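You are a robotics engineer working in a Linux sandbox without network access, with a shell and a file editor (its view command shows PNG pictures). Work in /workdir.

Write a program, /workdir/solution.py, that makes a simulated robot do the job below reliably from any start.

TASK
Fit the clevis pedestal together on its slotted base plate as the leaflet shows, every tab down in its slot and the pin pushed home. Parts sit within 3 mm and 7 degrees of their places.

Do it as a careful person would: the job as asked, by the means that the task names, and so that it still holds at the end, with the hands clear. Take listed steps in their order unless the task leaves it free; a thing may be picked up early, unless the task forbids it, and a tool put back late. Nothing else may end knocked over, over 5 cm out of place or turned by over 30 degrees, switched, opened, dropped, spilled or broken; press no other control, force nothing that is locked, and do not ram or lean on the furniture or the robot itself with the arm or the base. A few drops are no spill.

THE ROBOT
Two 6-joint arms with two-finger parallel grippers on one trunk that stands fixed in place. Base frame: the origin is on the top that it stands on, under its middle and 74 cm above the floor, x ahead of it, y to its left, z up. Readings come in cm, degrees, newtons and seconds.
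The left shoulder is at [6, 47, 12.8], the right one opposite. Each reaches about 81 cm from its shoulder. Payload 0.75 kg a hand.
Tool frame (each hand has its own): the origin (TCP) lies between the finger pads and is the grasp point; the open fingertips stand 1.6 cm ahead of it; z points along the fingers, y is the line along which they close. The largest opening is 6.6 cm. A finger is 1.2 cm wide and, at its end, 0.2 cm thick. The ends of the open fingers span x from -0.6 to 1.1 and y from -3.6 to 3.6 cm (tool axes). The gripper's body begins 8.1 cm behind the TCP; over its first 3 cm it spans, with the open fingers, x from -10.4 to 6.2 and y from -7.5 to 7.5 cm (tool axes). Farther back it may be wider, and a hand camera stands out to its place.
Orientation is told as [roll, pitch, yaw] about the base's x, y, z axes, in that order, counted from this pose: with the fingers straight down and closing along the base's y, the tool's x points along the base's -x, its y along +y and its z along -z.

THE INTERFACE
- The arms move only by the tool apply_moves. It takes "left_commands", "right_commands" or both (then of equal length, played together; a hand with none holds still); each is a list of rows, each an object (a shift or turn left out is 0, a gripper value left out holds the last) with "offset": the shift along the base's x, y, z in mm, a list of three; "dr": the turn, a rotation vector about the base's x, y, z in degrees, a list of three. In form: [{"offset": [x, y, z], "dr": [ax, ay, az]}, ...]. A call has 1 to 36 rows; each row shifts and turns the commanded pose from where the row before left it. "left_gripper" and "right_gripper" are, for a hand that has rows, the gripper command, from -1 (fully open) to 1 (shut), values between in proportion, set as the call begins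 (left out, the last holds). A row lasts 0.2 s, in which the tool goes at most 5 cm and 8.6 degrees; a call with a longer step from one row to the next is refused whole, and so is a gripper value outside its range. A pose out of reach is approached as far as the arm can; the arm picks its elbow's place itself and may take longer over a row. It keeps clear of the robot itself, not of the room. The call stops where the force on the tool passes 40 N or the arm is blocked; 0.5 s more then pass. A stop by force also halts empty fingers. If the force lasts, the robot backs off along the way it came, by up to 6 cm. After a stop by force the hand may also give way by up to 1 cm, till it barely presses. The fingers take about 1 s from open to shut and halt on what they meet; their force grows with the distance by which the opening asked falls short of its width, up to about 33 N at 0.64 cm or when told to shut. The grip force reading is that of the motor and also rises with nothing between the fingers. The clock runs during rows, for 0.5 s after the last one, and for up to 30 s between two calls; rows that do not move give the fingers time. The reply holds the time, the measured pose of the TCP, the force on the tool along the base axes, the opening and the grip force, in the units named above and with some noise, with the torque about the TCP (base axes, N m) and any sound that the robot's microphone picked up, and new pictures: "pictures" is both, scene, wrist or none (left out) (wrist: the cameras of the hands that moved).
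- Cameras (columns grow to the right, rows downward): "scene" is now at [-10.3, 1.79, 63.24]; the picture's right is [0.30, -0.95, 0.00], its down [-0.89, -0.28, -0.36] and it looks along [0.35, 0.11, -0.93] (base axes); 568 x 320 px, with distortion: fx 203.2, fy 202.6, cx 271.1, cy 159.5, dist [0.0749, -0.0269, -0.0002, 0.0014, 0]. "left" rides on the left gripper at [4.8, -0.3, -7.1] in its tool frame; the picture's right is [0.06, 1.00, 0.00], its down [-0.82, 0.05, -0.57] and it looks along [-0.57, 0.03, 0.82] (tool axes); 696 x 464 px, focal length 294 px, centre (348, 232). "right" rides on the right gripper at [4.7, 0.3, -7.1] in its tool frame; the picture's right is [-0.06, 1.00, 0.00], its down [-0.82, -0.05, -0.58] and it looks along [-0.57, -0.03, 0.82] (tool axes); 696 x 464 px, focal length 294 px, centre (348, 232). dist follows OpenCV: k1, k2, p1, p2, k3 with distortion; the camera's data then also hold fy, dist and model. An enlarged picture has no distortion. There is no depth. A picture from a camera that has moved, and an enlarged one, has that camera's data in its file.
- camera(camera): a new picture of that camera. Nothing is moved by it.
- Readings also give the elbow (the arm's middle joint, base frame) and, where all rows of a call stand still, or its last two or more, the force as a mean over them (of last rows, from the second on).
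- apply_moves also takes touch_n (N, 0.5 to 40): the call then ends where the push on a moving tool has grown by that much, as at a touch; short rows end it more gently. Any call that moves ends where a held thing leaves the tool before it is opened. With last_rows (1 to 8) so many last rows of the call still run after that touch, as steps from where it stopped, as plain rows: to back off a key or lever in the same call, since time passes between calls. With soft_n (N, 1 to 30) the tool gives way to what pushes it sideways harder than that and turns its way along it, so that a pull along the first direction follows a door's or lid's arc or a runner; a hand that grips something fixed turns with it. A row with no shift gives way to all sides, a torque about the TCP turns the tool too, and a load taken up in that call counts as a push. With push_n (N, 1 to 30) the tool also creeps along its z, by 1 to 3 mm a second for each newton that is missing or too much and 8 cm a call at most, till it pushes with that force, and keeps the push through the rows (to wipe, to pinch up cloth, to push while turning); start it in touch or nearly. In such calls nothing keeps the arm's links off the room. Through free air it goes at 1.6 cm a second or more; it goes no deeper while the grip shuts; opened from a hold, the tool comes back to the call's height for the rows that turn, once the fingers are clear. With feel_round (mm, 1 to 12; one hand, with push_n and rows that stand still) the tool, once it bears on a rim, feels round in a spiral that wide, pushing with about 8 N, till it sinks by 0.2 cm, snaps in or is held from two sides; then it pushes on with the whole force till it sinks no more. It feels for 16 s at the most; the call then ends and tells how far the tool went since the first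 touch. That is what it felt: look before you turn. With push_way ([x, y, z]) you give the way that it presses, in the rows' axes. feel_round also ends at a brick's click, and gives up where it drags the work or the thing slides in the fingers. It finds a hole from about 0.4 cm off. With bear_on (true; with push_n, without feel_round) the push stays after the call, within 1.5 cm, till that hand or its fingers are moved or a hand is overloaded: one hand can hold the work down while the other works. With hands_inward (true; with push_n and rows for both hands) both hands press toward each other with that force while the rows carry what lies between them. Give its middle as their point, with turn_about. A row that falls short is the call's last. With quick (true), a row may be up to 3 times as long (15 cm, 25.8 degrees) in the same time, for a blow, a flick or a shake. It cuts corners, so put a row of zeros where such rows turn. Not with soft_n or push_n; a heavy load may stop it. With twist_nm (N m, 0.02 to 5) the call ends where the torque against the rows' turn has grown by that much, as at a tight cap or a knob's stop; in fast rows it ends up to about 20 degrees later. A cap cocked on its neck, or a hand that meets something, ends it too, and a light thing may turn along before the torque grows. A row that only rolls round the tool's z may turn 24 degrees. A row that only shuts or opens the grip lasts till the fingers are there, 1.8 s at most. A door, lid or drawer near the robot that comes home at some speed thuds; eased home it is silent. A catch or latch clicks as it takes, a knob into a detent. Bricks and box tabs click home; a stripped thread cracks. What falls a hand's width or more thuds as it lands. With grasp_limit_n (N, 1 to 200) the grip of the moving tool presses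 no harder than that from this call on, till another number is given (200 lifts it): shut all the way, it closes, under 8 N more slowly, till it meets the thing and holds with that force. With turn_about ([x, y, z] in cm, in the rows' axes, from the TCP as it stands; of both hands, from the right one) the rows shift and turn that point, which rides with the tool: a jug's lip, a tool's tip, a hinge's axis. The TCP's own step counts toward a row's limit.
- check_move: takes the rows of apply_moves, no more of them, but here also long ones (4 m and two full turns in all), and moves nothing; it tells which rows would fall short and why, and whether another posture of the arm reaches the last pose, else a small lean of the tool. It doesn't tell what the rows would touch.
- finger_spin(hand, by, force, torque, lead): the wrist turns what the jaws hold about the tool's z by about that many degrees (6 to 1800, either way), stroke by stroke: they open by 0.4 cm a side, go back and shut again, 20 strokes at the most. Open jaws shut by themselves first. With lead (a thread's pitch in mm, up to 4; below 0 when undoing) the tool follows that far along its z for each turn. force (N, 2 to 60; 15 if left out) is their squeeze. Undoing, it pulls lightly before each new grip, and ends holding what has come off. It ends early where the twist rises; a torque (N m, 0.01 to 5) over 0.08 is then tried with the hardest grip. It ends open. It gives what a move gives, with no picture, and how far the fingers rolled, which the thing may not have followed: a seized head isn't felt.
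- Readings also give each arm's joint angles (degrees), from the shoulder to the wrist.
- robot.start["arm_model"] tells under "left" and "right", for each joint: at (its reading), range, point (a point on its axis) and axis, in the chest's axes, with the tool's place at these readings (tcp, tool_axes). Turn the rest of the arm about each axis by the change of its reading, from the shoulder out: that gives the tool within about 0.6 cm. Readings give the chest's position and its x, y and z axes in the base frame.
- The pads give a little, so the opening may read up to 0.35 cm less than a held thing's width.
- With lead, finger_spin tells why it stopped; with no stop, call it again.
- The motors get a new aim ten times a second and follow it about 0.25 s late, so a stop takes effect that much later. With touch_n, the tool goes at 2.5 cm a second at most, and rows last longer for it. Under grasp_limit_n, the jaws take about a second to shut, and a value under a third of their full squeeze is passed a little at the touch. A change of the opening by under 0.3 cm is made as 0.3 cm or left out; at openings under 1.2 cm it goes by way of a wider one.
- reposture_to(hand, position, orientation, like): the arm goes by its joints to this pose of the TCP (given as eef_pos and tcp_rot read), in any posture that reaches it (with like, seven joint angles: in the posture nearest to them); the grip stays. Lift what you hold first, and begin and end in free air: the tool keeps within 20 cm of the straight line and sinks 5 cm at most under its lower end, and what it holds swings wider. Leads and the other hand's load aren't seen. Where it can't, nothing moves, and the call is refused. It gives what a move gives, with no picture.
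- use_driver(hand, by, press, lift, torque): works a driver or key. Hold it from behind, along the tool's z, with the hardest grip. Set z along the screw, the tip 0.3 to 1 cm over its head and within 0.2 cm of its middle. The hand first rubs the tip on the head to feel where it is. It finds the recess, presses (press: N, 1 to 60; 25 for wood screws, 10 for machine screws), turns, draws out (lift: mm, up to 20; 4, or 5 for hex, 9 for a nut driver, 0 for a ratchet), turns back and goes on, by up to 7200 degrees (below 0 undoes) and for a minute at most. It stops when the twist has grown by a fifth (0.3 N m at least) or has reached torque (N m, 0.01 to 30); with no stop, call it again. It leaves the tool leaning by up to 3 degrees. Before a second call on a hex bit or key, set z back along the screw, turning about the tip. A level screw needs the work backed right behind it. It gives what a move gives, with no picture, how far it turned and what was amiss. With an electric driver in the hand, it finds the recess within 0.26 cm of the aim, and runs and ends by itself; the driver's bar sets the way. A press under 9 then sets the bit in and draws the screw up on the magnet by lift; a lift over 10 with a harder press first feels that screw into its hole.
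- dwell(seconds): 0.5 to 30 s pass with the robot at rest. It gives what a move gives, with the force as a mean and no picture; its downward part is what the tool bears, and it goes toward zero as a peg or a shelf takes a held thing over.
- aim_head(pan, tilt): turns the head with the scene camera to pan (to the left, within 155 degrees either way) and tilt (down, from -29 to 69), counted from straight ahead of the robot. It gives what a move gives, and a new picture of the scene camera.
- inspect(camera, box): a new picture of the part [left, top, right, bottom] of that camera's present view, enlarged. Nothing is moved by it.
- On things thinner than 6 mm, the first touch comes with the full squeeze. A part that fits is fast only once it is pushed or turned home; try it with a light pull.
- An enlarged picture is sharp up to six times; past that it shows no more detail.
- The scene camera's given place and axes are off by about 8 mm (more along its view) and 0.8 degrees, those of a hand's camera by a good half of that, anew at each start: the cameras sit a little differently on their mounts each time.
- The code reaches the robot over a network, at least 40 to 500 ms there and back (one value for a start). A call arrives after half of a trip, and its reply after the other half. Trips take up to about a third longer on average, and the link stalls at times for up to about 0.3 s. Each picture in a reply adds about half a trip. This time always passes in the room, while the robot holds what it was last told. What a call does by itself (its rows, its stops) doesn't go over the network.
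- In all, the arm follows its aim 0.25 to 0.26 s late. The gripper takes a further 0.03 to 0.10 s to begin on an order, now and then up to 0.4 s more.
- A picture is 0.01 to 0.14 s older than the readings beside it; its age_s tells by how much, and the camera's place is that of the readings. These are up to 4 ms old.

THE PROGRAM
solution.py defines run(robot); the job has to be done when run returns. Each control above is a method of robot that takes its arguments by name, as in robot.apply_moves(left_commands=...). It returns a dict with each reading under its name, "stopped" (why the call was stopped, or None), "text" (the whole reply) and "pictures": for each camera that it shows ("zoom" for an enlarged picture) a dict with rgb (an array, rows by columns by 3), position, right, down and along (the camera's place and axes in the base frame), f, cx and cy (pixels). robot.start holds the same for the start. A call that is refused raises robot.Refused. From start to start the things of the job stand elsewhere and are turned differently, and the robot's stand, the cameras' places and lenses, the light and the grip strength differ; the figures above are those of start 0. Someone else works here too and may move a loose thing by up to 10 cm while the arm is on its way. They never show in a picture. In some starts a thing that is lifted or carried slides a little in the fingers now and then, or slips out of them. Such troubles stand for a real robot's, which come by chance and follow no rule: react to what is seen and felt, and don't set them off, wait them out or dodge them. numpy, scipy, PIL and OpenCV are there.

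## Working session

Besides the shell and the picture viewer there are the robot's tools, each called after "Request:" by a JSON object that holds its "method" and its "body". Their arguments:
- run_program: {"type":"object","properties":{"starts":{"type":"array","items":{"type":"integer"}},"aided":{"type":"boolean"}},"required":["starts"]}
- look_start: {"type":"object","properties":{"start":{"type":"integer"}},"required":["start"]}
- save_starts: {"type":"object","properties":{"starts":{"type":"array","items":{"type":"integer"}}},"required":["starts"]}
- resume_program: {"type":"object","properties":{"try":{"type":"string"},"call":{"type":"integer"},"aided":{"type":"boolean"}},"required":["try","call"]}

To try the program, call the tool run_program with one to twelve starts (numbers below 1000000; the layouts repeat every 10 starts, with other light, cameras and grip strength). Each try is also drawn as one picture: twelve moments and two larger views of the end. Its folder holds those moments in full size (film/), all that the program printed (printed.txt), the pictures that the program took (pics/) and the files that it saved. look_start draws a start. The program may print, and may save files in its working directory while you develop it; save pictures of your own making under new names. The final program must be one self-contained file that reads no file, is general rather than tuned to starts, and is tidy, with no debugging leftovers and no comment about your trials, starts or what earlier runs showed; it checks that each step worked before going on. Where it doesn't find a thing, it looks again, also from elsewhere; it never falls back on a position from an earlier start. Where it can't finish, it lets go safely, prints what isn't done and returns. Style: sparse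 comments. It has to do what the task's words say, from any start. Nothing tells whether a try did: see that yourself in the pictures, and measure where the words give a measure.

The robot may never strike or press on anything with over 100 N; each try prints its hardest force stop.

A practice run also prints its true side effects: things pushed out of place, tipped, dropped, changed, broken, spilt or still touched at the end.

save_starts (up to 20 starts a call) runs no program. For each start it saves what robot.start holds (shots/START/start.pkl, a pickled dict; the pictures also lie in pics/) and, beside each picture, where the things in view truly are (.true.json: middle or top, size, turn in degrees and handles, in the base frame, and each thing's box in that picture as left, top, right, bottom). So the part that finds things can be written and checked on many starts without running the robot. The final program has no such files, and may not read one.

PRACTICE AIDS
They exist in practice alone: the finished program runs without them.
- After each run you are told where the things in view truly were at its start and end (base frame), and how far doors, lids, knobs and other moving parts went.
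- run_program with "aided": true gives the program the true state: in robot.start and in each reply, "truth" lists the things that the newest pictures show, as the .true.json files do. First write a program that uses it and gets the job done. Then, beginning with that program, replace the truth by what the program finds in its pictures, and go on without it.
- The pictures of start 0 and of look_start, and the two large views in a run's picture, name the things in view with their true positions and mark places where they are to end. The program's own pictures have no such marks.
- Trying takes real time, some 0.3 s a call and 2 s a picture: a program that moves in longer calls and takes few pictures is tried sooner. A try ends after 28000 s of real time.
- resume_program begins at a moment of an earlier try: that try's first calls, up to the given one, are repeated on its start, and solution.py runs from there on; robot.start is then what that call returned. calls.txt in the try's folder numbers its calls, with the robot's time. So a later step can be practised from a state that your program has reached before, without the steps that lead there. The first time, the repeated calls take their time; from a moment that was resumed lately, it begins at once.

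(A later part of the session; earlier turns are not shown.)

```bash
cd /workdir; grep -c DROP runs/037_*/log.txt | tr '\n' ' '; echo; for s in 70 72 74 77 79; do grep -h -A1 PERCH runs/037_start$s/log.txt | sed 's/  */ /g' | cut -c1-100 | grep -v '^--' | sed "s/^/$s: /"; done; grep -E "==|TROUBLE|hunt|grasp|PERCH|DROP" runs/037_start76/log.txt | sed 's/ (the readings.*//; s/; the commanded.*//; s/  */ /g' | cut -c1-105 | awk '$1>380' | head -40; ls runs/037_start76/*hunt*
```

```text
runs/037_start70/log.txt:8 runs/037_start72/log.txt:5 runs/037_start74/log.txt:8 runs/037_start76/log.txt:3 runs/037_start77/log.txt:4 runs/037_start79/log.txt:6 
79: 395 PERCH [-0.88 2.5 4.31] [-1.8 2.8 7.8] 51.2
79: 395 grasp right 51.2 0.0 [-0.88 2.5 4.31 -0.86 -0.1 0.05]
79: 466 PERCH [-0.42 -0.9 0.26] [-0.3 2. 0.3] 51.5
79: 467 grasp right 49.5 32.9 [-0.42 -0.9 0.26 0.19 0.03 0.21]
420 grasp right 50.7 27.3 [ 0.71 -0.34 -0.09 0.1 -0.04 -0.09]
443 grasp left 4.5 26.2 [ 0.23 -0.32 0.12 -0.19 0.12 0.19]
512 == cross web | r tip[ 2. 0. 33.] at[ 195. -315. 61.] z[-0. -0. -1.] face-0 | r tip[ 2. 0. 33.] at[174
535 grasp right 4.5 26.8 [ 0.47 -0.16 0.65 0.13 0.03 0.17]
541 DROP cross web [176.41 -99.8 81.83]
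542 TROUBLE the right hand has lost its load 
594 hunt cross web 829 0.65 [0.34 0.64 0.72 0.61 0.68 0.78] [ 193.35 -140.72 15.65] [ 0.15 -0.98 -0.1 ] 8
594 == cross web | r tip[-44. -1. 1.] at[ 230. -170. 40.] z[ 0.02 0.2 -0.98] face108 | r tip[-44. -1. 1.]
637 grasp right 25.2 26.8 [-0.44 0.39 -0.67 0.03 0.01 -0.1 ]
640 TROUBLE stopped in row 9 (right hand): the held thing left the tool
699 hunt cross web 764 0.64 [0.32 0.46 0.73 0.75 0.64 0.76] [ 204.52 -146.89 13.09] [ 0.14 -0.96 -0.22] 8
699 == cross web | r tip[44. 1. 1.] at[ 245. -168. 39.] z[-0.03 0.08 -1. ] face115 | r tip[44. 1. 1.] at[
743 grasp right 25.2 27.1 [-0.8 -0.5 -0.03 0.13 -0.24 0.1 ]
745 TROUBLE stopped in row 6 (right hand): the held thing left the tool
797 hunt cross web 531 0.62 [0.42 0.71 0.63 0.52 0.72] [ 206.29 -144.46 7.21] [ 0. 0.99 -0.14] 67
797 TROUBLE no grip suits the cross web 
831 TROUBLE no grip suits the cross web 
860 == cross web | r tip[21. 1. 25.] at[ 231. -137. 22.] z[-0.34 -0.14 -0.93] face178 | r tip[21. 1. 25.]
906 PERCH [1.45 1.29 3.59] [0.2 1. 6.6] 51.0
906 grasp right 51.0 0.3 [ 1.45 1.29 3.59 -0.07 0.4 0.35]
910 TROUBLE the fingers missed the cross web 
921 == cross web | r tip[-21. -1. 25.] at[ 236. -137. 19.] z[-0.34 -0.14 -0.93] face-2 | r tip[-21. -1. 2
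965 PERCH [-0.73 -3.16 5.64] [ 1.4 1.6 11.7] 50.7
965 grasp right 50.7 0.1 [-0.73 -3.16 5.64 1.04 0.05 -0.05]
969 TROUBLE the fingers missed the cross web 
976 == cross web | r tip[-6. -2. 25.] at[ 215. -138. 20.] z[ 0. -0.13 -0.99] face1 | r tip[-6. -2. 25.] a
1014 grasp right 66.0 0.9 [ 0.67 -0.48 3.91 0.21 0.26 -0.17]
1018 TROUBLE the fingers missed the cross web 
1025 == cross web | r tip[44. -1. 1.] at[ 162. -165. 25.] z[ 0.16 0.17 -0.97] face62 | r tip[44. -1. 1.] 
1068 TROUBLE stopped in row 5 (right hand): the force on the tool passed its limit at 42 N
1114 hunt cross web 495 0.59 [0.56 0.6 0.68 0.53 0.56] [ 207.22 -144.41 6.92] [ 0. -0.99 -0.14] 72
1114 TROUBLE no grip suits the cross web 
1148 TROUBLE no grip suits the cross web 
1171 == cross web | r tip[-24. -2. 25.] at[ 228. -138. 20.] z[ 0.01 -0.14 -0.99] face-179 | r tip[-24. -2
1218 PERCH [-0.99 3.46 5.44] [-1.6 0.4 12.3] 50.7
1218 grasp right 50.7 0.0 [-0.99 3.46 5.44 -0.87 -0.27 0.07]
1221 TROUBLE the fingers missed the cross web 
1233 == cross web | r tip[-21. -1. 25.] at[ 224. -137. 21.] z[ 0.34 -0.12 -0.93] face4 | r tip[-21. -1. 2
1270 PERCH [ 0.13 -2.46 6.29] [-4.4 -1.4 12.4] 50.7
1270 grasp right 50.7 0.1 [ 0.13 -2.46 6.29 0.97 0.01 0.56]
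runs/037_start76/d0204_hunt.jpg
runs/037_start76/d0378_hunt.jpg
runs/037_start76/d0594_hunt.jpg
runs/037_start76/d0699_hunt.jpg
runs/037_start76/d0797_hunt.jpg
runs/037_start76/d1114_hunt.jpg
runs/037_start76/d1426_hunt.jpg
```

```bash
cd /workdir; ls; ls runs | tail -20; wc -l src/*; diff -r src /tmp/src_037 && echo same
```

```text
build.py
dev
leaf.py
mont.py
pics
resume.py
runs
shots
solution.py
src
start0
034_start107
034_start108
034_start109
035_start110
035_start111
035_start112
035_start113
035_start114
035_start115
035_start116
035_start117
035_start118
035_start119
036_start116
037_start70
037_start72
037_start74
037_start76
037_start77
037_start79
    86 src/a_geom.py
   258 src/b_shape.py
   158 src/c_parts.py
   213 src/d_vision.py
   248 src/e_arm.py
   158 src/f_rig.py
   206 src/fa_survey.py
   211 src/g_bench.py
   262 src/h_plan.py
   246 src/i_eyes.py
   420 src/k_job.py
  2466 total
same
```

```bash
cd /workdir; cat src/k_job.py
```

```text
# ---------------------------------------------------------------- the job

class Entry:
    """The way of a held part down into its seat."""
    attempts, standoff = 5, 16

    def __init__(self, scene, arm, seat):
        self.scene, self.rig, self.arm, self.seat, self.kind = scene, scene.rig, arm, seat, arm.load.kind
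        self.nose = carry(inv(seat), seat[:3, 3] - self.kind.out * (self.kind.gates[0] if self.kind.short else TAB))

    @property
    def outward(self):
        return self.rig.base[:3, :3] @ self.kind.out

    def at(self, out):
        aside = self.kind.berth * np.clip((out - self.kind.gates[0] - 7) / 9, 0, 1)
        return self.rig.base @ shifted(self.seat, self.kind.out * out) @ pose(X * aside) @ inv(self.arm.hold)

    def room(self, out):
        return self.scene.room(hand(self.at(out), self.arm.width), self.scene.obstacles(self.arm.load))

    def error(self):
        """How far out the part's leading end is, and how far aside."""
        T, home = self.arm.T @ self.arm.hold, self.at(0) @ self.arm.hold
        note('    at', gap(inv(self.rig.base) @ T, self.seat) / [1, 1, 1, DEG, DEG, DEG], self.arm.reading('wrist_force'))  #D
        shift = carry(T, self.nose) - carry(home, self.nose)
        return shift @ self.outward, norm(np.cross(shift, self.outward))

    def line_up(self):
        """Comes up to the first opening in steps that all go one way, so that the joints' lag gets known."""
        for out in (10, 7, 5, 4, 3.2, 2.5, 1.8):
            self.arm.move(self.at(self.kind.gates[0] + out), speed=2, finish=0.5)
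            if self.error()[1] < 0.6 and out < 6:
                break

    def through(self, gate, feel):
        arm = self.arm
        if gate < self.kind.gates[0]:
            arm.move(self.at(gate + 2), speed=3, learn=False)
        for beyond in (4, 7, 10):
            arm.move(self.at(gate - beyond), speed=1.5, learn=False)
            if self.error()[0] < gate - 2.2:
                return True
            if arm.reading('wrist_force') @ self.outward > 10:
                break
        if feel:
            arm.feel(-self.outward)
        return feel and self.error()[0] < gate - 2.2

    def enter(self, attempt):
        if not all(self.through(gate, attempt > 0 and gate == TAB) for gate in self.kind.gates):
            return False
        if not self.arm.adrift:
            self.arm.move(self.at(-2), speed=2, learn=False)
        return self.error()[0] < 3.3

    def withdraw(self):
        by = self.kind.gates[0] + 13 - self.error()[0]
        self.arm.move(shifted(self.arm.T, self.outward * by), speed=3, learn=False)
        self.arm.anchor()


class Threading(Entry):
    """The pin's way through the lugs, which stand loose.

    Its tip meets each hole a little high, as it would push the lug over by the lower rim;
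    then it rides low, as a lug that is lifted cocks on it.
    """
    attempts, standoff, rise = 2, 24, 0.2

    def entering(self, out):
        return any(gate - 4.5 < out < gate + 7 for gate in self.kind.gates)

    def at(self, out):
        riding = out < self.kind.gates[0] and not self.entering(out)
        height = min(self.rise - 0.7, -0.3) if riding else max(self.rise, out - self.kind.gates[0] - 14)
        return shifted(super().at(out), Z * height)

    def enter(self, attempt):
        out, strains, stride = self.error()[0], 0, 4.5
        last = next((by for by in range(self.kind.short) if self.room(by) > 1), self.kind.short)
        while (out > last or not stride) and strains < 5:
            out = max(last, out - (min(stride, 2) if self.entering(out) else stride))
            self.arm.move(self.at(out), speed=1.5, learn=out > self.kind.gates[0])
            self.error()  #D
            tilts, lifts = self.scene.strain(self.scene.look(self.arm))
            depths = np.array(self.kind.gates) - self.error()[0] - 17.6 * np.tan(tilts)
            caught = ((tilts > 2.5 * DEG) & (np.abs(depths) < 3.2)).any() and self.rise < 0.9 and lifts.max() < 0.4
            stride = 0 if caught else 1.3 if tilts.max() > 4 * DEG else 4.5
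            self.rise += 0.4 * caught - 0.4 * (lifts.max() > 0.4 and self.rise > -0.5)
            if tilts.max() > 9.5 * DEG or lifts.max() > 0.7:
                out, strains = self.error()[0] + 4, strains + 1
                self.arm.move(self.at(out), speed=1.5, learn=False)
        return self.error()[0] < 18

    def withdraw(self):
        for out in np.arange(self.error()[0] + 5, self.kind.gates[0] + 18, 5):
            self.arm.move(self.at(out), speed=2, learn=False)


class Job(Scene):

    def strain(self, views):
        """For each lug in the pin's order: how far it is tilted, and how far it is lifted off its foot."""
        found = np.zeros((2, 2))
        for lug, T in self.audit(views, [part for part in self.built if part.shape is LUG]):
            note('    lug', T is not None and gap(T, lug.T)[[2, 4]] / [1, DEG])  #D
            tilt = 20 * DEG if T is None else deviation(lug.kind, T, lug.seat)[1]
            found[:, int(lug.seat[0, 3] > 0)] = tilt, 0 if T is None else T[2, 3] - lug.at[2] - 3 * np.sin(tilt)
        return found

    def grasp(self, hold, part, guesses, S):
        """Measures the part from where the hand is and from just before it, goes in and shuts the fingers."""
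        arm, arm.opening, views = hold.arm, hold.opening, []
        near = carry(inv(hold.grip), part.shape.cloud) - TIP
        inside = -near[np.abs(near[:, 0]) < 9, 2].min(initial=0)
        for way in ((28, 12), ()):
            part.T, views = self.spot(arm, part, [nearest(part.kind, T, hold.T) for T in guesses], S, views)
            goal, guesses = part.T @ hold.grip, [part.T]
            self.vet(hold, part)
            if way:
                arm.move(*(backed(goal, inside + by) for by in way), speed=15)
        miss = self.reach_in(hold, goal, inside)
        if norm(miss) < 3.5:
            arm.grip(0)
        note('  grasp', arm.name, '%.1f' % arm.width, arm.reading('grasp_force'), miss / [1, 1, 1, DEG, DEG, DEG])  #D
        if arm.opening or not max(hold.width - 4, 2) < arm.width < hold.width + 2:
            arm.shunned.append(hold.tool)
            arm.opening = hold.opening
            arm.bear(0, rows=3)
            arm.move(backed(arm.T, 40), speed=10)
            raise Trouble(f'the fingers missed the {part.kind.name}')
        arm.load, arm.hold = part, motion(miss * [1, 0, 1, 0, 1, 0], np.zeros(3)) @ inv(hold.grip)
        arm.taken, arm.stops = Hold(arm, part.T, hold.grip, hold.width, away=hold.away), 0

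    @staticmethod
    def reach_in(hold, goal, inside):
        """Takes the fingers round the part, narrowing them if they land on something; gives the miss."""
        arm = hold.arm
        for by in [inside + 3] + [inside - 5] * int(inside > 8) + [0]:
            T, lag = backed(goal, by), arm.lag.copy()
            arm.move(T, speed=5)
            note('    in', by, (inv(arm.T) @ T)[:3, 3], arm.reading('wrist_force'))  #D
            arm.settle(T, max(0.27 * hold.slack, 1.0) if by else 1.2)
            if by < inside and arm.blocked(T):
                arm.lag, arm.opening = lag, hold.width + 1
                arm.bear(5, rows=4)
                arm.move(T, speed=2, learn=False)
                note('    PERCH', (inv(arm.T) @ T)[:3, 3], arm.reading('wrist_force'), arm.width)  #D
            miss = gap(inv(arm.T) @ T, np.eye(4))
            if norm(miss) > 3.5:
                break
        return miss

    def vet(self, hold, part):
        """Makes sure that the hold still suits the part as it has just been measured."""
        giver, tool = self.holder(part), part.T @ hold.grip
        changed = np.greater(deviation(part.kind, part.T, hold.T), (20, 12 * DEG)).any()
        if giver:
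            giver.hold = inv(giver.T) @ part.T
            changed |= self.apart(hand(tool, hold.opening) + hand(tool, hold.width), hand(giver.T, giver.width)) < 0.3
        if changed or not hold.arm.reaches(tool):
            raise Trouble(f'the {part.kind.name} needs another grip')

    def let_go(self, arm):
        arm.bear(0)
        if arm.load:
            arm.load.T, arm.load = arm.T @ arm.hold, None
        arm.grip(min(max(arm.width + 2 * PLAY + 1, 12.5), WIDEST))
        arm.move(backed(arm.T, 40), speed=8, finish=4)

    def vantage(self, hold):
        """A pose before the grip and a little aside, from which the part shows more than its rim."""
        points, outer = self.obstacles(), np.sign(hold.tool[:3, 1] @ (hold.T[:3, 3] - hold.arm.chain.shoulder))
        for by, aside in product((60, 85, 110), (35, -35, 0)):
            T = hold.tool @ pose((0, aside * outer, -by))
            if hold.arm.reaches(T) and self.room(hand(T, WIDEST), points) > 10:
                return T
        return backed(hold.tool, 35)

    def approach(self, hold):
        hold.arm.opening = WIDEST
        self.travel(hold.arm, self.vantage(hold), finish=4)

    def pick(self, hold, part):
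        self.approach(hold)
        self.grasp(hold, part, [part.T], spread(3, 3) if part.stray else spread((4, 4, 2), (1, 1, 3)))
        hold.arm.move(shifted(hold.arm.T, hold.away * (1 if part.stray else 0.55)), speed=5, finish=4)

    def hand_over(self, giving, taking, part):
        giver = giving.arm
        if self.route(taking.arm, self.vantage(taking), 14):
            self.approach(taking)
        self.travel(giver, backed(giving.tool, 50))
        self.approach(taking)
        giver.move(giving.tool, speed=15)
        part.T = giver.T @ giver.hold
        self.grasp(taking, part, swung(giver, range(-24, 25, 12)), spread((5, 3, 5), (3, 7, 3), giver.T))
        self.let_go(giver)
        self.park(giver)

    def watch(self, hold, part):
        """Brings the other hand to where it sees the seat."""
        out = self.rig.base[:3, :3] @ part.kind.out
        poses = [shifted(hold.tool, out * by) for by in (part.kind.gates[0], 0, part.kind.gates[0] + 15)]
        poses += [backed(hold.tool, 40), shifted(poses[-1], 60 * Z), hold.arm.T]
        other, body = self.other(hold.arm), Body(part.shape, shifted(hold.T, out * 8))
        if not other.load:
            other.opening = WIDEST
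            with suppress(Trouble):
                self.travel(other, self.lookout(other, body, poses, hold.width), finish=5)

    def insert(self, hold, part):
        arm, kind = hold.arm, part.kind
        goal = shifted(inv(self.rig.base) @ hold.T, -kind.out * kind.short)
        entry = (Threading if kind.short else Entry)(self, arm, goal)
        self.travel(arm, entry.at(kind.gates[0] + entry.standoff))
        self.watch(hold, part)
        for attempt in range(entry.attempts):
            views = self.look(arm)
            if attempt or part.stray:
                self.review(views)
            if entry.room(max(kind.short, 2)) < -1 or not arm.reaches(entry.at(kind.short)):
                raise Trouble(f'the {kind.name} has slid too far in the fingers')
            if self.due() is not kind or self.crooked():
                return
            entry.line_up()
            if entry.enter(attempt):
                self.let_go(arm)
                body = Body(part.shape, part.T)
                self.lodge(part, min(self.vacant(kind), key=lambda seat: misfit(kind, goal, seat)))
                return self.review(self.views(body, arm))
            entry.withdraw()
        arm.shunned.append(hold.tool)
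        raise Trouble(f'the {kind.name} does not go in')

    def set_down(self, hold):
        arm = hold.arm
        goal = hold.T @ inv(arm.hold)
        self.travel(arm, shifted(goal, 25 * Z))
        arm.move(shifted(goal, 8 * Z), speed=5)
        for by in range(4, -9, -3):
            arm.move(shifted(goal, by * Z), speed=2, learn=False)
            if arm.T[2, 3] - goal[2, 3] > by + 2.5:
                break
        self.let_go(arm)

    def bring(self, part):
        """Takes a part to a vacant seat, or else to a better place to take it from."""
        part.tries += 1
        (first, *passing, last), seated = Planner(self, part).holds()
        note('==', part.kind.name, *(describe(h) for h in (first, *passing, last)), seated)  #D
        if not self.holder(part):
            self.park(self.other(first.arm))
            self.pick(first, part)
        if passing:
            self.hand_over(*passing, part)
        if seated:
            self.insert(last, part)
        else:
            self.set_down(last)

    def press(self, part):
        """Pushes a built part home with the fingertips."""
        kind, out = part.kind, self.rig.base[:3, :3] @ part.kind.out
        hold, body = pressing(self, part), Body(part.shape, self.rig.base @ part.T)
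        arm, tool = hold.arm, inv(self.rig.base) @ hold.tool
        touch = next((by for by in np.arange(0, 20, 0.25)
                      if clearance(hand(shifted(hold.tool, -out * by), hold.width), body.cloud) < 0), STANDOFF)
        end = touch + max((part.T - part.seat)[:3, 3] @ kind.out, 0) + 4
        arm.opening = hold.width
        self.travel(arm, backed(hold.tool, 30))
        self.watch(Hold(arm, body.T, inv(body.T) @ hold.tool, hold.width), part)
        self.views(body, arm)
        for by in np.r_[0, np.arange(end, touch - 9, -1.5 if kind.short else -2.5)[::-1]]:
            arm.move(self.rig.base @ shifted(tool, -kind.out * by), speed=2 if by else 8, learn=by < touch)
            note('  press', arm.name, touch, by, gap(inv(self.rig.base) @ arm.T, tool)[:3], arm.reading('wrist_force'))  #D
            blocked = by - (tool - inv(self.rig.base) @ arm.T)[:3, 3] @ kind.out > 4.5
            if blocked or kind.short and by > touch - 2 and self.pushed_enough(part, self.views(body, arm)):
                break
        arm.move(self.rig.base @ tool, backed(self.rig.base @ tool, 30), speed=4, finish=4)
        arm.grip(WIDEST)
        self.review(self.views(body, arm))

    def pushed_enough(self, pin, views):
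        for _, T in self.audit(views, [pin]):
            pin.T = pin.T if T is None else T
            note('    pin', gap(pin.T, pin.seat)[:3])  #D
        return (pin.T - pin.seat)[:3, 3] @ pin.kind.out < 0.6 or (self.strain(views).T > (9.5 * DEG, 0.9)).any()

    def free_base(self):
        """Draws the base plate away from the trunk if it has got too near to it."""
        for _ in range(4):
            plate = Part(PLINTH, self.rig.base)
            lack = 18 - clearance([self.trunk], plate.cloud)
            hold = lack > 0 and pulling(self, plate)
            if not hold:
                return
            note('== pull', lack, describe(hold))  #D
            self.approach(hold)
            self.grasp(hold, plate, [plate.T], spread((2, 2, 1), (0.5, 0.5, 1)))
            hold.arm.move(shifted(hold.arm.T, X * min(lack + 20, 55)), speed=4, learn=False)
            self.let_go(hold.arm)
            self.survey()

    def due(self):
        return next(filter(self.vacant, STEPS), None)

    def crooked(self):
        return [part for part in self.built if not part.home and part.presses < 7]

    def remoteness(self, part):
        """Puts parts on the base plate first, and those last that have been tried in vain."""
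        distance = norm((part.middle - self.rig.base[:3, 3])[:2])
        return 0 if part.stray and distance < 130 else distance + 300 * (1 + part.tries - part.stray)

    def step(self):
        """Looks for what is missing, presses home what is not, or else brings the next part."""
        kind, held = self.due(), [part for part in self.loose if self.holder(part)]
        part = min(held or [part for part in self.loose if part.kind is kind], key=self.remoteness, default=None)
        if self.outline is None:
            self.begin()
        elif self.missing() and not held and (self.searches < 2 or not part):
            self.search()
        elif self.crooked() and (held or not part or self.remoteness(part)):
            self.straighten(min(self.crooked(), key=lambda part: part.presses))
        elif part.tries > 5 and not held:
            self.lose(part)
        elif part.kind is kind:
            self.bring(part)
        else:
            self.unload()

    def straighten(self, part):
        """Looks round the part and presses it, or has it taken out again if that is in vain and nothing is on it."""
        part.presses += 1
        if not part.kind.short or part.presses > 2:
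            views = [self.survey().view] + self.around(carry(self.rig.base, part.middle))
            self.review(self.rig.register(views, self.built, self.loose + [self.trunk]))
        if part.home or part in self.loose:
            return
        latest = max((other.kind for other in self.built[1:]), key=STEPS.index)
        if part.presses > 3 and part.tries < 4 and part.kind is latest and not part.kind.short:
            self.dislodge(part)
        else:
            self.press(part)

    def unload(self):
        for arm in [arm for arm in self.arms if arm.load]:
            try:
                self.set_down(Planner(self, arm.load).aside()[1])
            except Trouble:
                arm.stops += 2
                raise

    def check_hands(self):
        """Sees what the hands still hold, and frees fingers that have shut on nothing or on the wrong thing."""
        self.link.call('dwell', seconds=1.5)
        for arm in (arm for arm in self.arms if not arm.opening):
            part = arm.load
            if part:
                part.T = arm.T @ arm.hold
            if arm.width < 2:
                arm.load = None
                if part in self.loose and not self.holder(part):
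                    self.lose(part)
                arm.move(backed(shifted(arm.T, 20 * Z), 25), speed=10, learn=False)
                arm.grip(WIDEST)
            elif part not in self.loose or part is self.other(arm).load:
                self.let_go(arm)
            elif arm.stops > (2 if norm(gap(arm.T, arm.taken.tool)) > 16 else 0):
                arm.shunned.append(arm.T)
                self.let_go(arm)
                self.lose(part)

    def recover(self, troubles):
        """If troubles go on, finds the base plate again, and now and then takes the load afresh."""
        self.check_hands()
        if troubles > 1:
            self.survey()
            self.free_base()
        if troubles % 4 == 0:
            self.unload()

    def work(self):
        """Goes on step by step, as long as that gets the job further now and then."""
        best = steps = troubles = 0
        upset = False
        while (self.due() or self.crooked()) and steps < 25:
            save_job(self)  #D
            try:
                steps += 1
                if upset:
                    self.recover(troubles)
                upset = False
                self.step()
            except (Trouble, ValueError, IndexError) as trouble:
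                note('TROUBLE', trouble, '' if isinstance(trouble, Trouble) else __import__('traceback').format_exc())  #D
                print('Setback:', trouble)
                troubles, upset = troubles + 1, True
            if len(self.built) > best:
                best, steps, troubles = len(self.built), 0, int(upset)

    def finish(self):
        """Sets down what is still held and takes the hands away."""
        for _ in range(3):
            with suppress(Trouble):
                self.check_hands()
                self.unload()
                return self.park()


def run(robot):
    job = Job(robot)
    watch_job(job)  #D
    job.work()
    job.finish()
    left = [f'{len(job.vacant(kind))} x {kind.name} not fitted' for kind in STEPS if job.vacant(kind)]
    left += [f'a {part.kind.name} not home' for part in job.built if not part.home]
    print('Not done: ' + ', '.join(left) + '.' if left else 'The pedestal is fitted together.')
```

```bash
cd /workdir; cat src/h_plan.py; ls runs/037_start76 | grep -E "d0[789]|d1" | head -80
```

```text
# ---------------------------------------------------------------- choosing grips

SLACK, PLAY, STANDOFF = 8.0, 3.5, 14.0
DEAREST, LIFT = 20.0, 40 * Z
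NO_WAY = 2 * DEAREST, []


def awkwardness(arm, tools):
    """A rough cost of each of these tool poses for the arm."""
    wrist = tools[..., :3, :3] @ arm.chain.wrist + tools[..., :3, 3] - arm.chain.shoulder
    outward, ahead = unit(wrist * [1, 1, 0]), tools[..., :3, 2]
    aside, stretch = np.cross(Z, outward), np.linalg.norm(wrist, axis=-1) / arm.chain.span
    lean, roll = (np.arccos(c.clip(-1, 1)) for c in (-ahead[..., 2], (tools[..., :3, 1] * aside).sum(-1)))
    cost = ((lean / (40 * DEG)) ** 2 + 2 * (ahead * aside).sum(-1) ** 2 + 0.25 * (roll / (80 * DEG)) ** 3
            + (np.maximum(stretch - 0.88, 0) / 0.1) ** 2 + (np.maximum(stretch - 0.93, 0) / 0.017) ** 2)
    for T in arm.shunned:
        cost = cost + 4 * np.exp(-(((tools - T) / [0.5, 0.5, 0.5, 90]) ** 2).sum((-2, -1)))
    return np.where((stretch < 0.98) & (lean < 82 * DEG), cost, np.inf)


def backed(T, by):
    return T @ pose(-Z * by)


class Options:
    """What it costs an arm to hold a part in one of some poses, for each grip; guessed first, tested on demand.

    slacks: by how much each finger may stand off the part when open, the best first; away: the move that follows;
    perches: how far short of their place the open fingers may land on something beside the part.
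    """

    def __init__(self, arm, poses, grips, widths, slacks, points, away, extra=0.0):
        self.arm, self.poses, self.grips, self.tools = arm, poses, grips, poses[:, None] @ grips
        self.widths, self.slacks, self.points, self.away = widths, slacks, points, away
        self.cost = np.maximum(awkwardness(arm, self.tools), awkwardness(arm, pose(away) @ self.tools) - 0.5) + extra
        self.holds, self.least, self.perches = {}, 0.4, [0]

    def test(self, hold, perch):
        """What this hold costs more for want of room."""
        T = backed(hold.tool, 1.5 * (len(self.slacks) > 1))
        closing = [finger for width in np.arange(hold.width, hold.opening - 2, 5.5) for finger in hand(T, width)[:2]]
        room = Bench.room(hand(backed(T, perch), hold.opening) + closing, self.points)
        if (room > self.least and all(self.arm.reaches(P) for P in (T, shifted(T, self.away), backed(T, 35)))
                and all(Bench.room(hand(shifted(T, self.away * part), hold.width), self.points) > self.least
                        for part in (0.2, 0.4, 0.6))
                and self.arm.allowed(T, hold.opening)):
            wants = 1 - np.array([room / 5, self.arm.chain.leeway(self.arm.chain.posture(T)) / (12 * DEG)])
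            return 2.5 * (wants.clip(0) ** 2).sum() + 0.4 * (self.slacks[0] - hold.slack) + 0.7 * perch
        return np.inf

    def confirmed(self, grip):
        """The hold for this grip's best pose, if that has been tested; tests it if not."""
        k = self.cost[:, grip].argmin()
        if (k, grip) in self.holds:
            return self.holds[k, grip]
        holds = [Hold(self.arm, self.poses[k], self.grips[grip], self.widths[grip], slack, self.away)
                 for slack in self.slacks]
        costs = [min(self.test(hold, perch) for perch in self.perches) for hold in holds]
        self.cost[k, grip] += min(costs)
        self.holds[k, grip] = holds[np.argmin(costs)]
        return None


class Hold:
    """An arm's grip on a part, and the part's pose for which it is meant."""

    def __init__(self, arm, T, grip, width, slack=SLACK, away=LIFT):
        self.arm, self.T, self.grip, self.width, self.slack, self.away = arm, T, grip, width, slack, away
        self.tool, self.opening = T @ grip, min(width + 2 * slack, WIDEST)


def cheapest(choices):
    """The cost and the hold that are best among all these options."""
    while choices and (best := min(choices, key=lambda options: options.cost.min())).cost.min() < DEAREST:
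        if hold := best.confirmed(best.cost.min(0).argmin()):
            return best.cost.min(), hold
    return NO_WAY


def way_out(part, points):
    """The move that lifts a part: straight up, unless it has strayed and something is over it."""
    near = points[cKDTree(part.cloud).query(points, distance_upper_bound=30)[0] < 30]
    ways = [Z] + [Z + lean * R @ X for lean in (0.4, 1, 2.5) for R in spun(Z, 8) if part.stray and len(near)]
    rubs = [(part.hides(part.middle - 3000 * way, near).sum() + 30) * (1 + norm(way[:2])) for way in ways]
    return unit(ways[np.argmin(rubs)]) * norm(LIFT)


def pressing(bench, part):
    """The hold whose fingertips stand just off the part's crown."""
    kind, out = part.kind, bench.rig.base[:3, :3] @ part.kind.out
    side, width = np.cross(kind.out, Y), 13.0 * (kind.shape is BOSS)
    tips = np.array([pose(kind.crown, rot(Y * a * DEG) @ np.array([side * s, Y * s, -kind.out]).T) @ pose(-TIP)
                     for a in range(-70, 71, 10) for s in PAIR])
    poses = np.array([shifted(T, out * STANDOFF) for T in bench.rig.base @ part.T @ kind.turns
                      if T[:3, :3] @ kind.out @ out > 0])
    slant = 3 * (1 + tips[:, :3, 2] @ kind.out)
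    _, hold = cheapest([Options(arm, poses, tips, [width] * len(tips), [PLAY], bench.obstacles(), out * 10, slant)
                        for arm in bench.arms if not arm.load])
    if not hold:
        raise Trouble(f'no hand can press the {kind.name} home')
    return hold


def pulling(bench, plate):
    """A free hand's hold on the base plate, between a hole and the rim."""
    points, grips = bench.obstacles()[len(BASE.cloud):], PLINTH.grips
    lever = np.abs((plate.T @ PLINTH.turns[:, None] @ grips)[..., 1, 3] - plate.at[1]) / 30
    slant = np.where(grips[:, 2, 2] < -0.95, 0, np.inf)
    return cheapest([Options(arm, plate.T @ PLINTH.turns, grips, PLINTH.widths, [2.5], points, LIFT, lever + slant)
                     for arm in bench.arms if not arm.load])[1]


class Planner:
    """Finds how a part gets from where it is into a seat: in one hand, or passed from one to the other."""

    def __init__(self, bench, part):
        self.bench, self.part, kind = bench, part, part.kind
        self.points, self.clearings = bench.obstacles(part), bench.clearings(part)
        self.grips, self.widths, self.costs = kind.grips, kind.widths, kind.costs.copy()
        holder = bench.holder(part)
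        if holder:
            self.grips = np.concatenate([self.grips, inv(holder.hold)[None]])
            self.widths, self.costs = np.r_[self.widths, holder.width], np.r_[self.costs, 0]
        self.fitting = {len(kind.grips)}
        self.starts = self.options(part.T @ kind.turns, (SLACK, PLAY), way_out(part, self.points))
        for arm, start in self.starts.items():
            start.least -= 0.8 * np.clip(part.tries - 2, 0, 4)
            start.perches += [4] * (part.tries > 1)
            if holder or arm.load:
                start.cost[:] = np.inf
            if arm is holder:
                start.cost[0, -1], start.holds[0, len(kind.grips)] = 0, Hold(arm, part.T, self.grips[-1], arm.width)

    def options(self, poses, slacks, away=LIFT, extra=lambda arm: 0):
        return {arm: Options(arm, poses, self.grips, self.widths, slacks, self.points, away, extra(arm))
                for arm in self.bench.arms}

    @cached_property
    def ends(self):
        base, kind = self.bench.rig.base, self.part.kind
        goals = np.concatenate([base @ shifted(seat, kind.out * kind.short) @ kind.turns
                                for seat in self.bench.vacant(kind)])
        return self.options(goals, [PLAY], base[:3, :3] @ kind.out * (kind.gates[0] + 25),
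                            lambda arm: np.linalg.norm(goals[:, :3, 3] - arm.chain.shoulder, axis=1)[:, None] / 500)

    def fits(self, grip):
        """Whether the grip is known to keep the hand off the part; tests it if not."""
        if grip in self.fitting:
            return True
        self.fitting.add(grip)
        if clearance(hand(self.grips[grip], self.widths[grip] + 4), self.part.shape.cloud) < 0.8:
            self.costs[grip] = np.inf
        return False

    def direct(self, starts, ends):
        """The cost and the holds of the best way in one hand."""
        arms = self.bench.arms
        while True:
            total = np.array([starts[arm].cost.min(0) + ends[arm].cost.min(0) + self.costs for arm in arms])
            if total.min() > DEAREST:
                return NO_WAY
            k, grip = np.unravel_index(total.argmin(), total.shape)
            start = self.fits(grip) and starts[arms[k]].confirmed(grip)
            if end := start and ends[arms[k]].confirmed(grip):
                return total.min(), [start, end]

    def shortlist(self, options, count):
        """The cheapest holds that stand the tests, not too much alike, with their costs."""
        found, left = [], np.zeros(len(self.costs))
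        while len(found) < count:
            total = options.cost.min(0) + self.costs + left
            grip = total.argmin()
            if total[grip] > DEAREST:
                break
            if hold := self.fits(grip) and options.confirmed(grip):
                found.append((total[grip] - left[grip], hold))
                alike = np.abs(self.grips - self.grips[grip])[:, :3].max(1) < (0.2, 0.2, 0.2, 12)
                left = left + 1.5 * alike.all(1)
                left[grip] = np.inf
        return found

    def set_down(self, spots, rests):
        kind = self.part.kind
        turns = np.concatenate([spin @ R @ kind.turns[:, :3, :3] for R in rests for spin in spun(Z, 24)])
        turns = turns[np.unique(turns.round(3) + 0.0, axis=0, return_index=True)[1]]
        poses = np.array([pose((*spot, z), R) @ pose(-kind.shape.middle)
                          for spot in spots for R, z in zip(turns, kind.heights(turns, False))])
        order, ways = np.arange(len(poses))[:, None] // len(turns) * 0.3, [NO_WAY]
        for arm, starts in self.starts.items():
            for cost, start in self.shortlist(starts, 12):
                more, end = cheapest([Options(arm, poses, start.grip[None], [start.width], (SLACK, PLAY), self.points,
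                                              LIFT, order)])
                ways += [(cost + more, [start, end])] * bool(end)
        return min(ways, key=lambda way: way[0])

    def relayed(self):
        """By way of a bare place on the table, for a part that stands firmly; the holds end there."""
        for spot in self.clearings if self.part.shape is BOSS else ():
            cost, holds = self.set_down([spot], self.part.kind.rests[:1])
            if holds:
                again = self.options(holds[1].T @ self.part.kind.turns, [SLACK])
                yield cost + 2.5 + self.direct(again, self.ends)[0], holds

    def meeting(self, giver, taker, turn):
        """The part's pose in which both hands can have it, low over a bare stretch of the table."""
        grips = giver.grip, turn @ taker.grip
        shut, nearing = hand(grips[0], giver.width + 2 * PLAY), hand(grips[1], taker.opening)
        pairs = (shut, hand(grips[1], taker.width)), (hand(grips[0], giver.width), nearing)
        if any(Bench.apart(*pair[::way]) < 4 for pair in pairs for way in PAIR):
            return None
        down, across = unit(grips[0][:3, 2] + grips[1][:3, 2]), unit(grips[0][:3, 2] - grips[1][:3, 2])
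        world = np.array([-Z, -Y * giver.arm.side, np.cross(Z, Y * giver.arm.side)])
        R = world.T @ np.array([down, across, np.cross(down, across)])
        for rise, spot, yaw in product((55, 80, 110, 150), self.clearings, (0, 25, -25)):
            T = pose((*spot, rise), rot(Z * yaw * DEG) @ R) @ pose(-self.part.shape.middle)
            tools = [(arm, backed(T @ grip, by)) for arm, grip in zip((giver.arm, taker.arm), grips) for by in (0, 50)]
            if max(awkwardness(*tool) for tool in tools) < 5.5:
                hulls = [Body(body.shape, T @ body.T) for body in shut + nearing] + [Body(self.part.shape.envelope, T)]
                if Bench.room(hulls, self.points) > 15 and all(arm.reaches(tool) for arm, tool in tools):
                    return T
        return None

    def passed(self, limit):
        options = []
        for arm in self.bench.arms:
            givers = self.shortlist(self.starts[arm], 36)
            takers = self.shortlist(self.ends[self.bench.other(arm)], 36) if givers else []
            for (a, giver), (b, taker) in product(givers, takers):
                grips = self.part.kind.turns @ taker.grip
                angles = np.arccos((grips[:, :3, 2] @ giver.grip[:3, 2]).clip(-1, 1)) / DEG
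                tips = [T @ np.c_[TIP + np.outer(PAIR, Y) * hold.width / 2, (1, 1)].T
                        for T, hold in ((grips, taker), (giver.grip, giver))]
                apart = np.linalg.norm(tips[0][..., None] - tips[1][:, None], axis=1).min((1, 2))
                costs = a + b + 2.5 + ((angles - 105) / 40) ** 2 + 10 / (apart + 1)
                options += [(costs[k], giver, taker, self.part.kind.turns[k])
                            for k in np.nonzero((angles > 60) & (angles < 155) & (apart > 10) & (costs < limit))[0]]
        for cost, giver, taker, turn in sorted(options, key=lambda option: option[0])[:1500]:
            T = self.meeting(giver, taker, turn)
            if T is not None:
                return cost, [giver, Hold(giver.arm, T, giver.grip, giver.width),
                              Hold(taker.arm, T @ turn, taker.grip, taker.width), taker]
        return NO_WAY

    def holds(self):
        """The holds from the first to the last, and whether they end at a seat."""
        (cost, holds), seated = self.direct(self.starts, self.ends), True
        for other in self.relayed() if cost > 5 else ():
            if other[0] < cost:
                (cost, holds), seated = other, False
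        if cost > 6 and (other := self.passed(cost))[1]:
            (cost, holds), seated = other, True
        self.cost = cost  #D
        return (holds, seated) if holds else (self.aside(), False)

    def aside(self):
        """The holds that leave the part on a bare stretch of the table: at rest, or else tilted as it is."""
        for rests in (self.part.kind.rests, [self.part.T[:3, :3]]):
            if holds := self.set_down(self.clearings, rests)[1]:
                return holds
        raise Trouble(f'no grip suits the {self.part.kind.name}')


d0734_spot.jpg
d0737_spot.jpg
d0797_hunt.jpg
d0797_review.jpg
d0896_spot.jpg
d0900_spot.jpg
d0952_spot.jpg
d0955_spot.jpg
d1008_spot.jpg
d1011_spot.jpg
d1061_spot.jpg
d1064_spot.jpg
d1114_hunt.jpg
d1114_review.jpg
d1206_spot.jpg
d1209_spot.jpg
d1260_spot.jpg
d1263_spot.jpg
d1320_spot.jpg
d1323_spot.jpg
d1373_spot.jpg
d1376_spot.jpg
d1426_hunt.jpg
d1426_review.jpg
d1516_spot.jpg
d1519_spot.jpg
```

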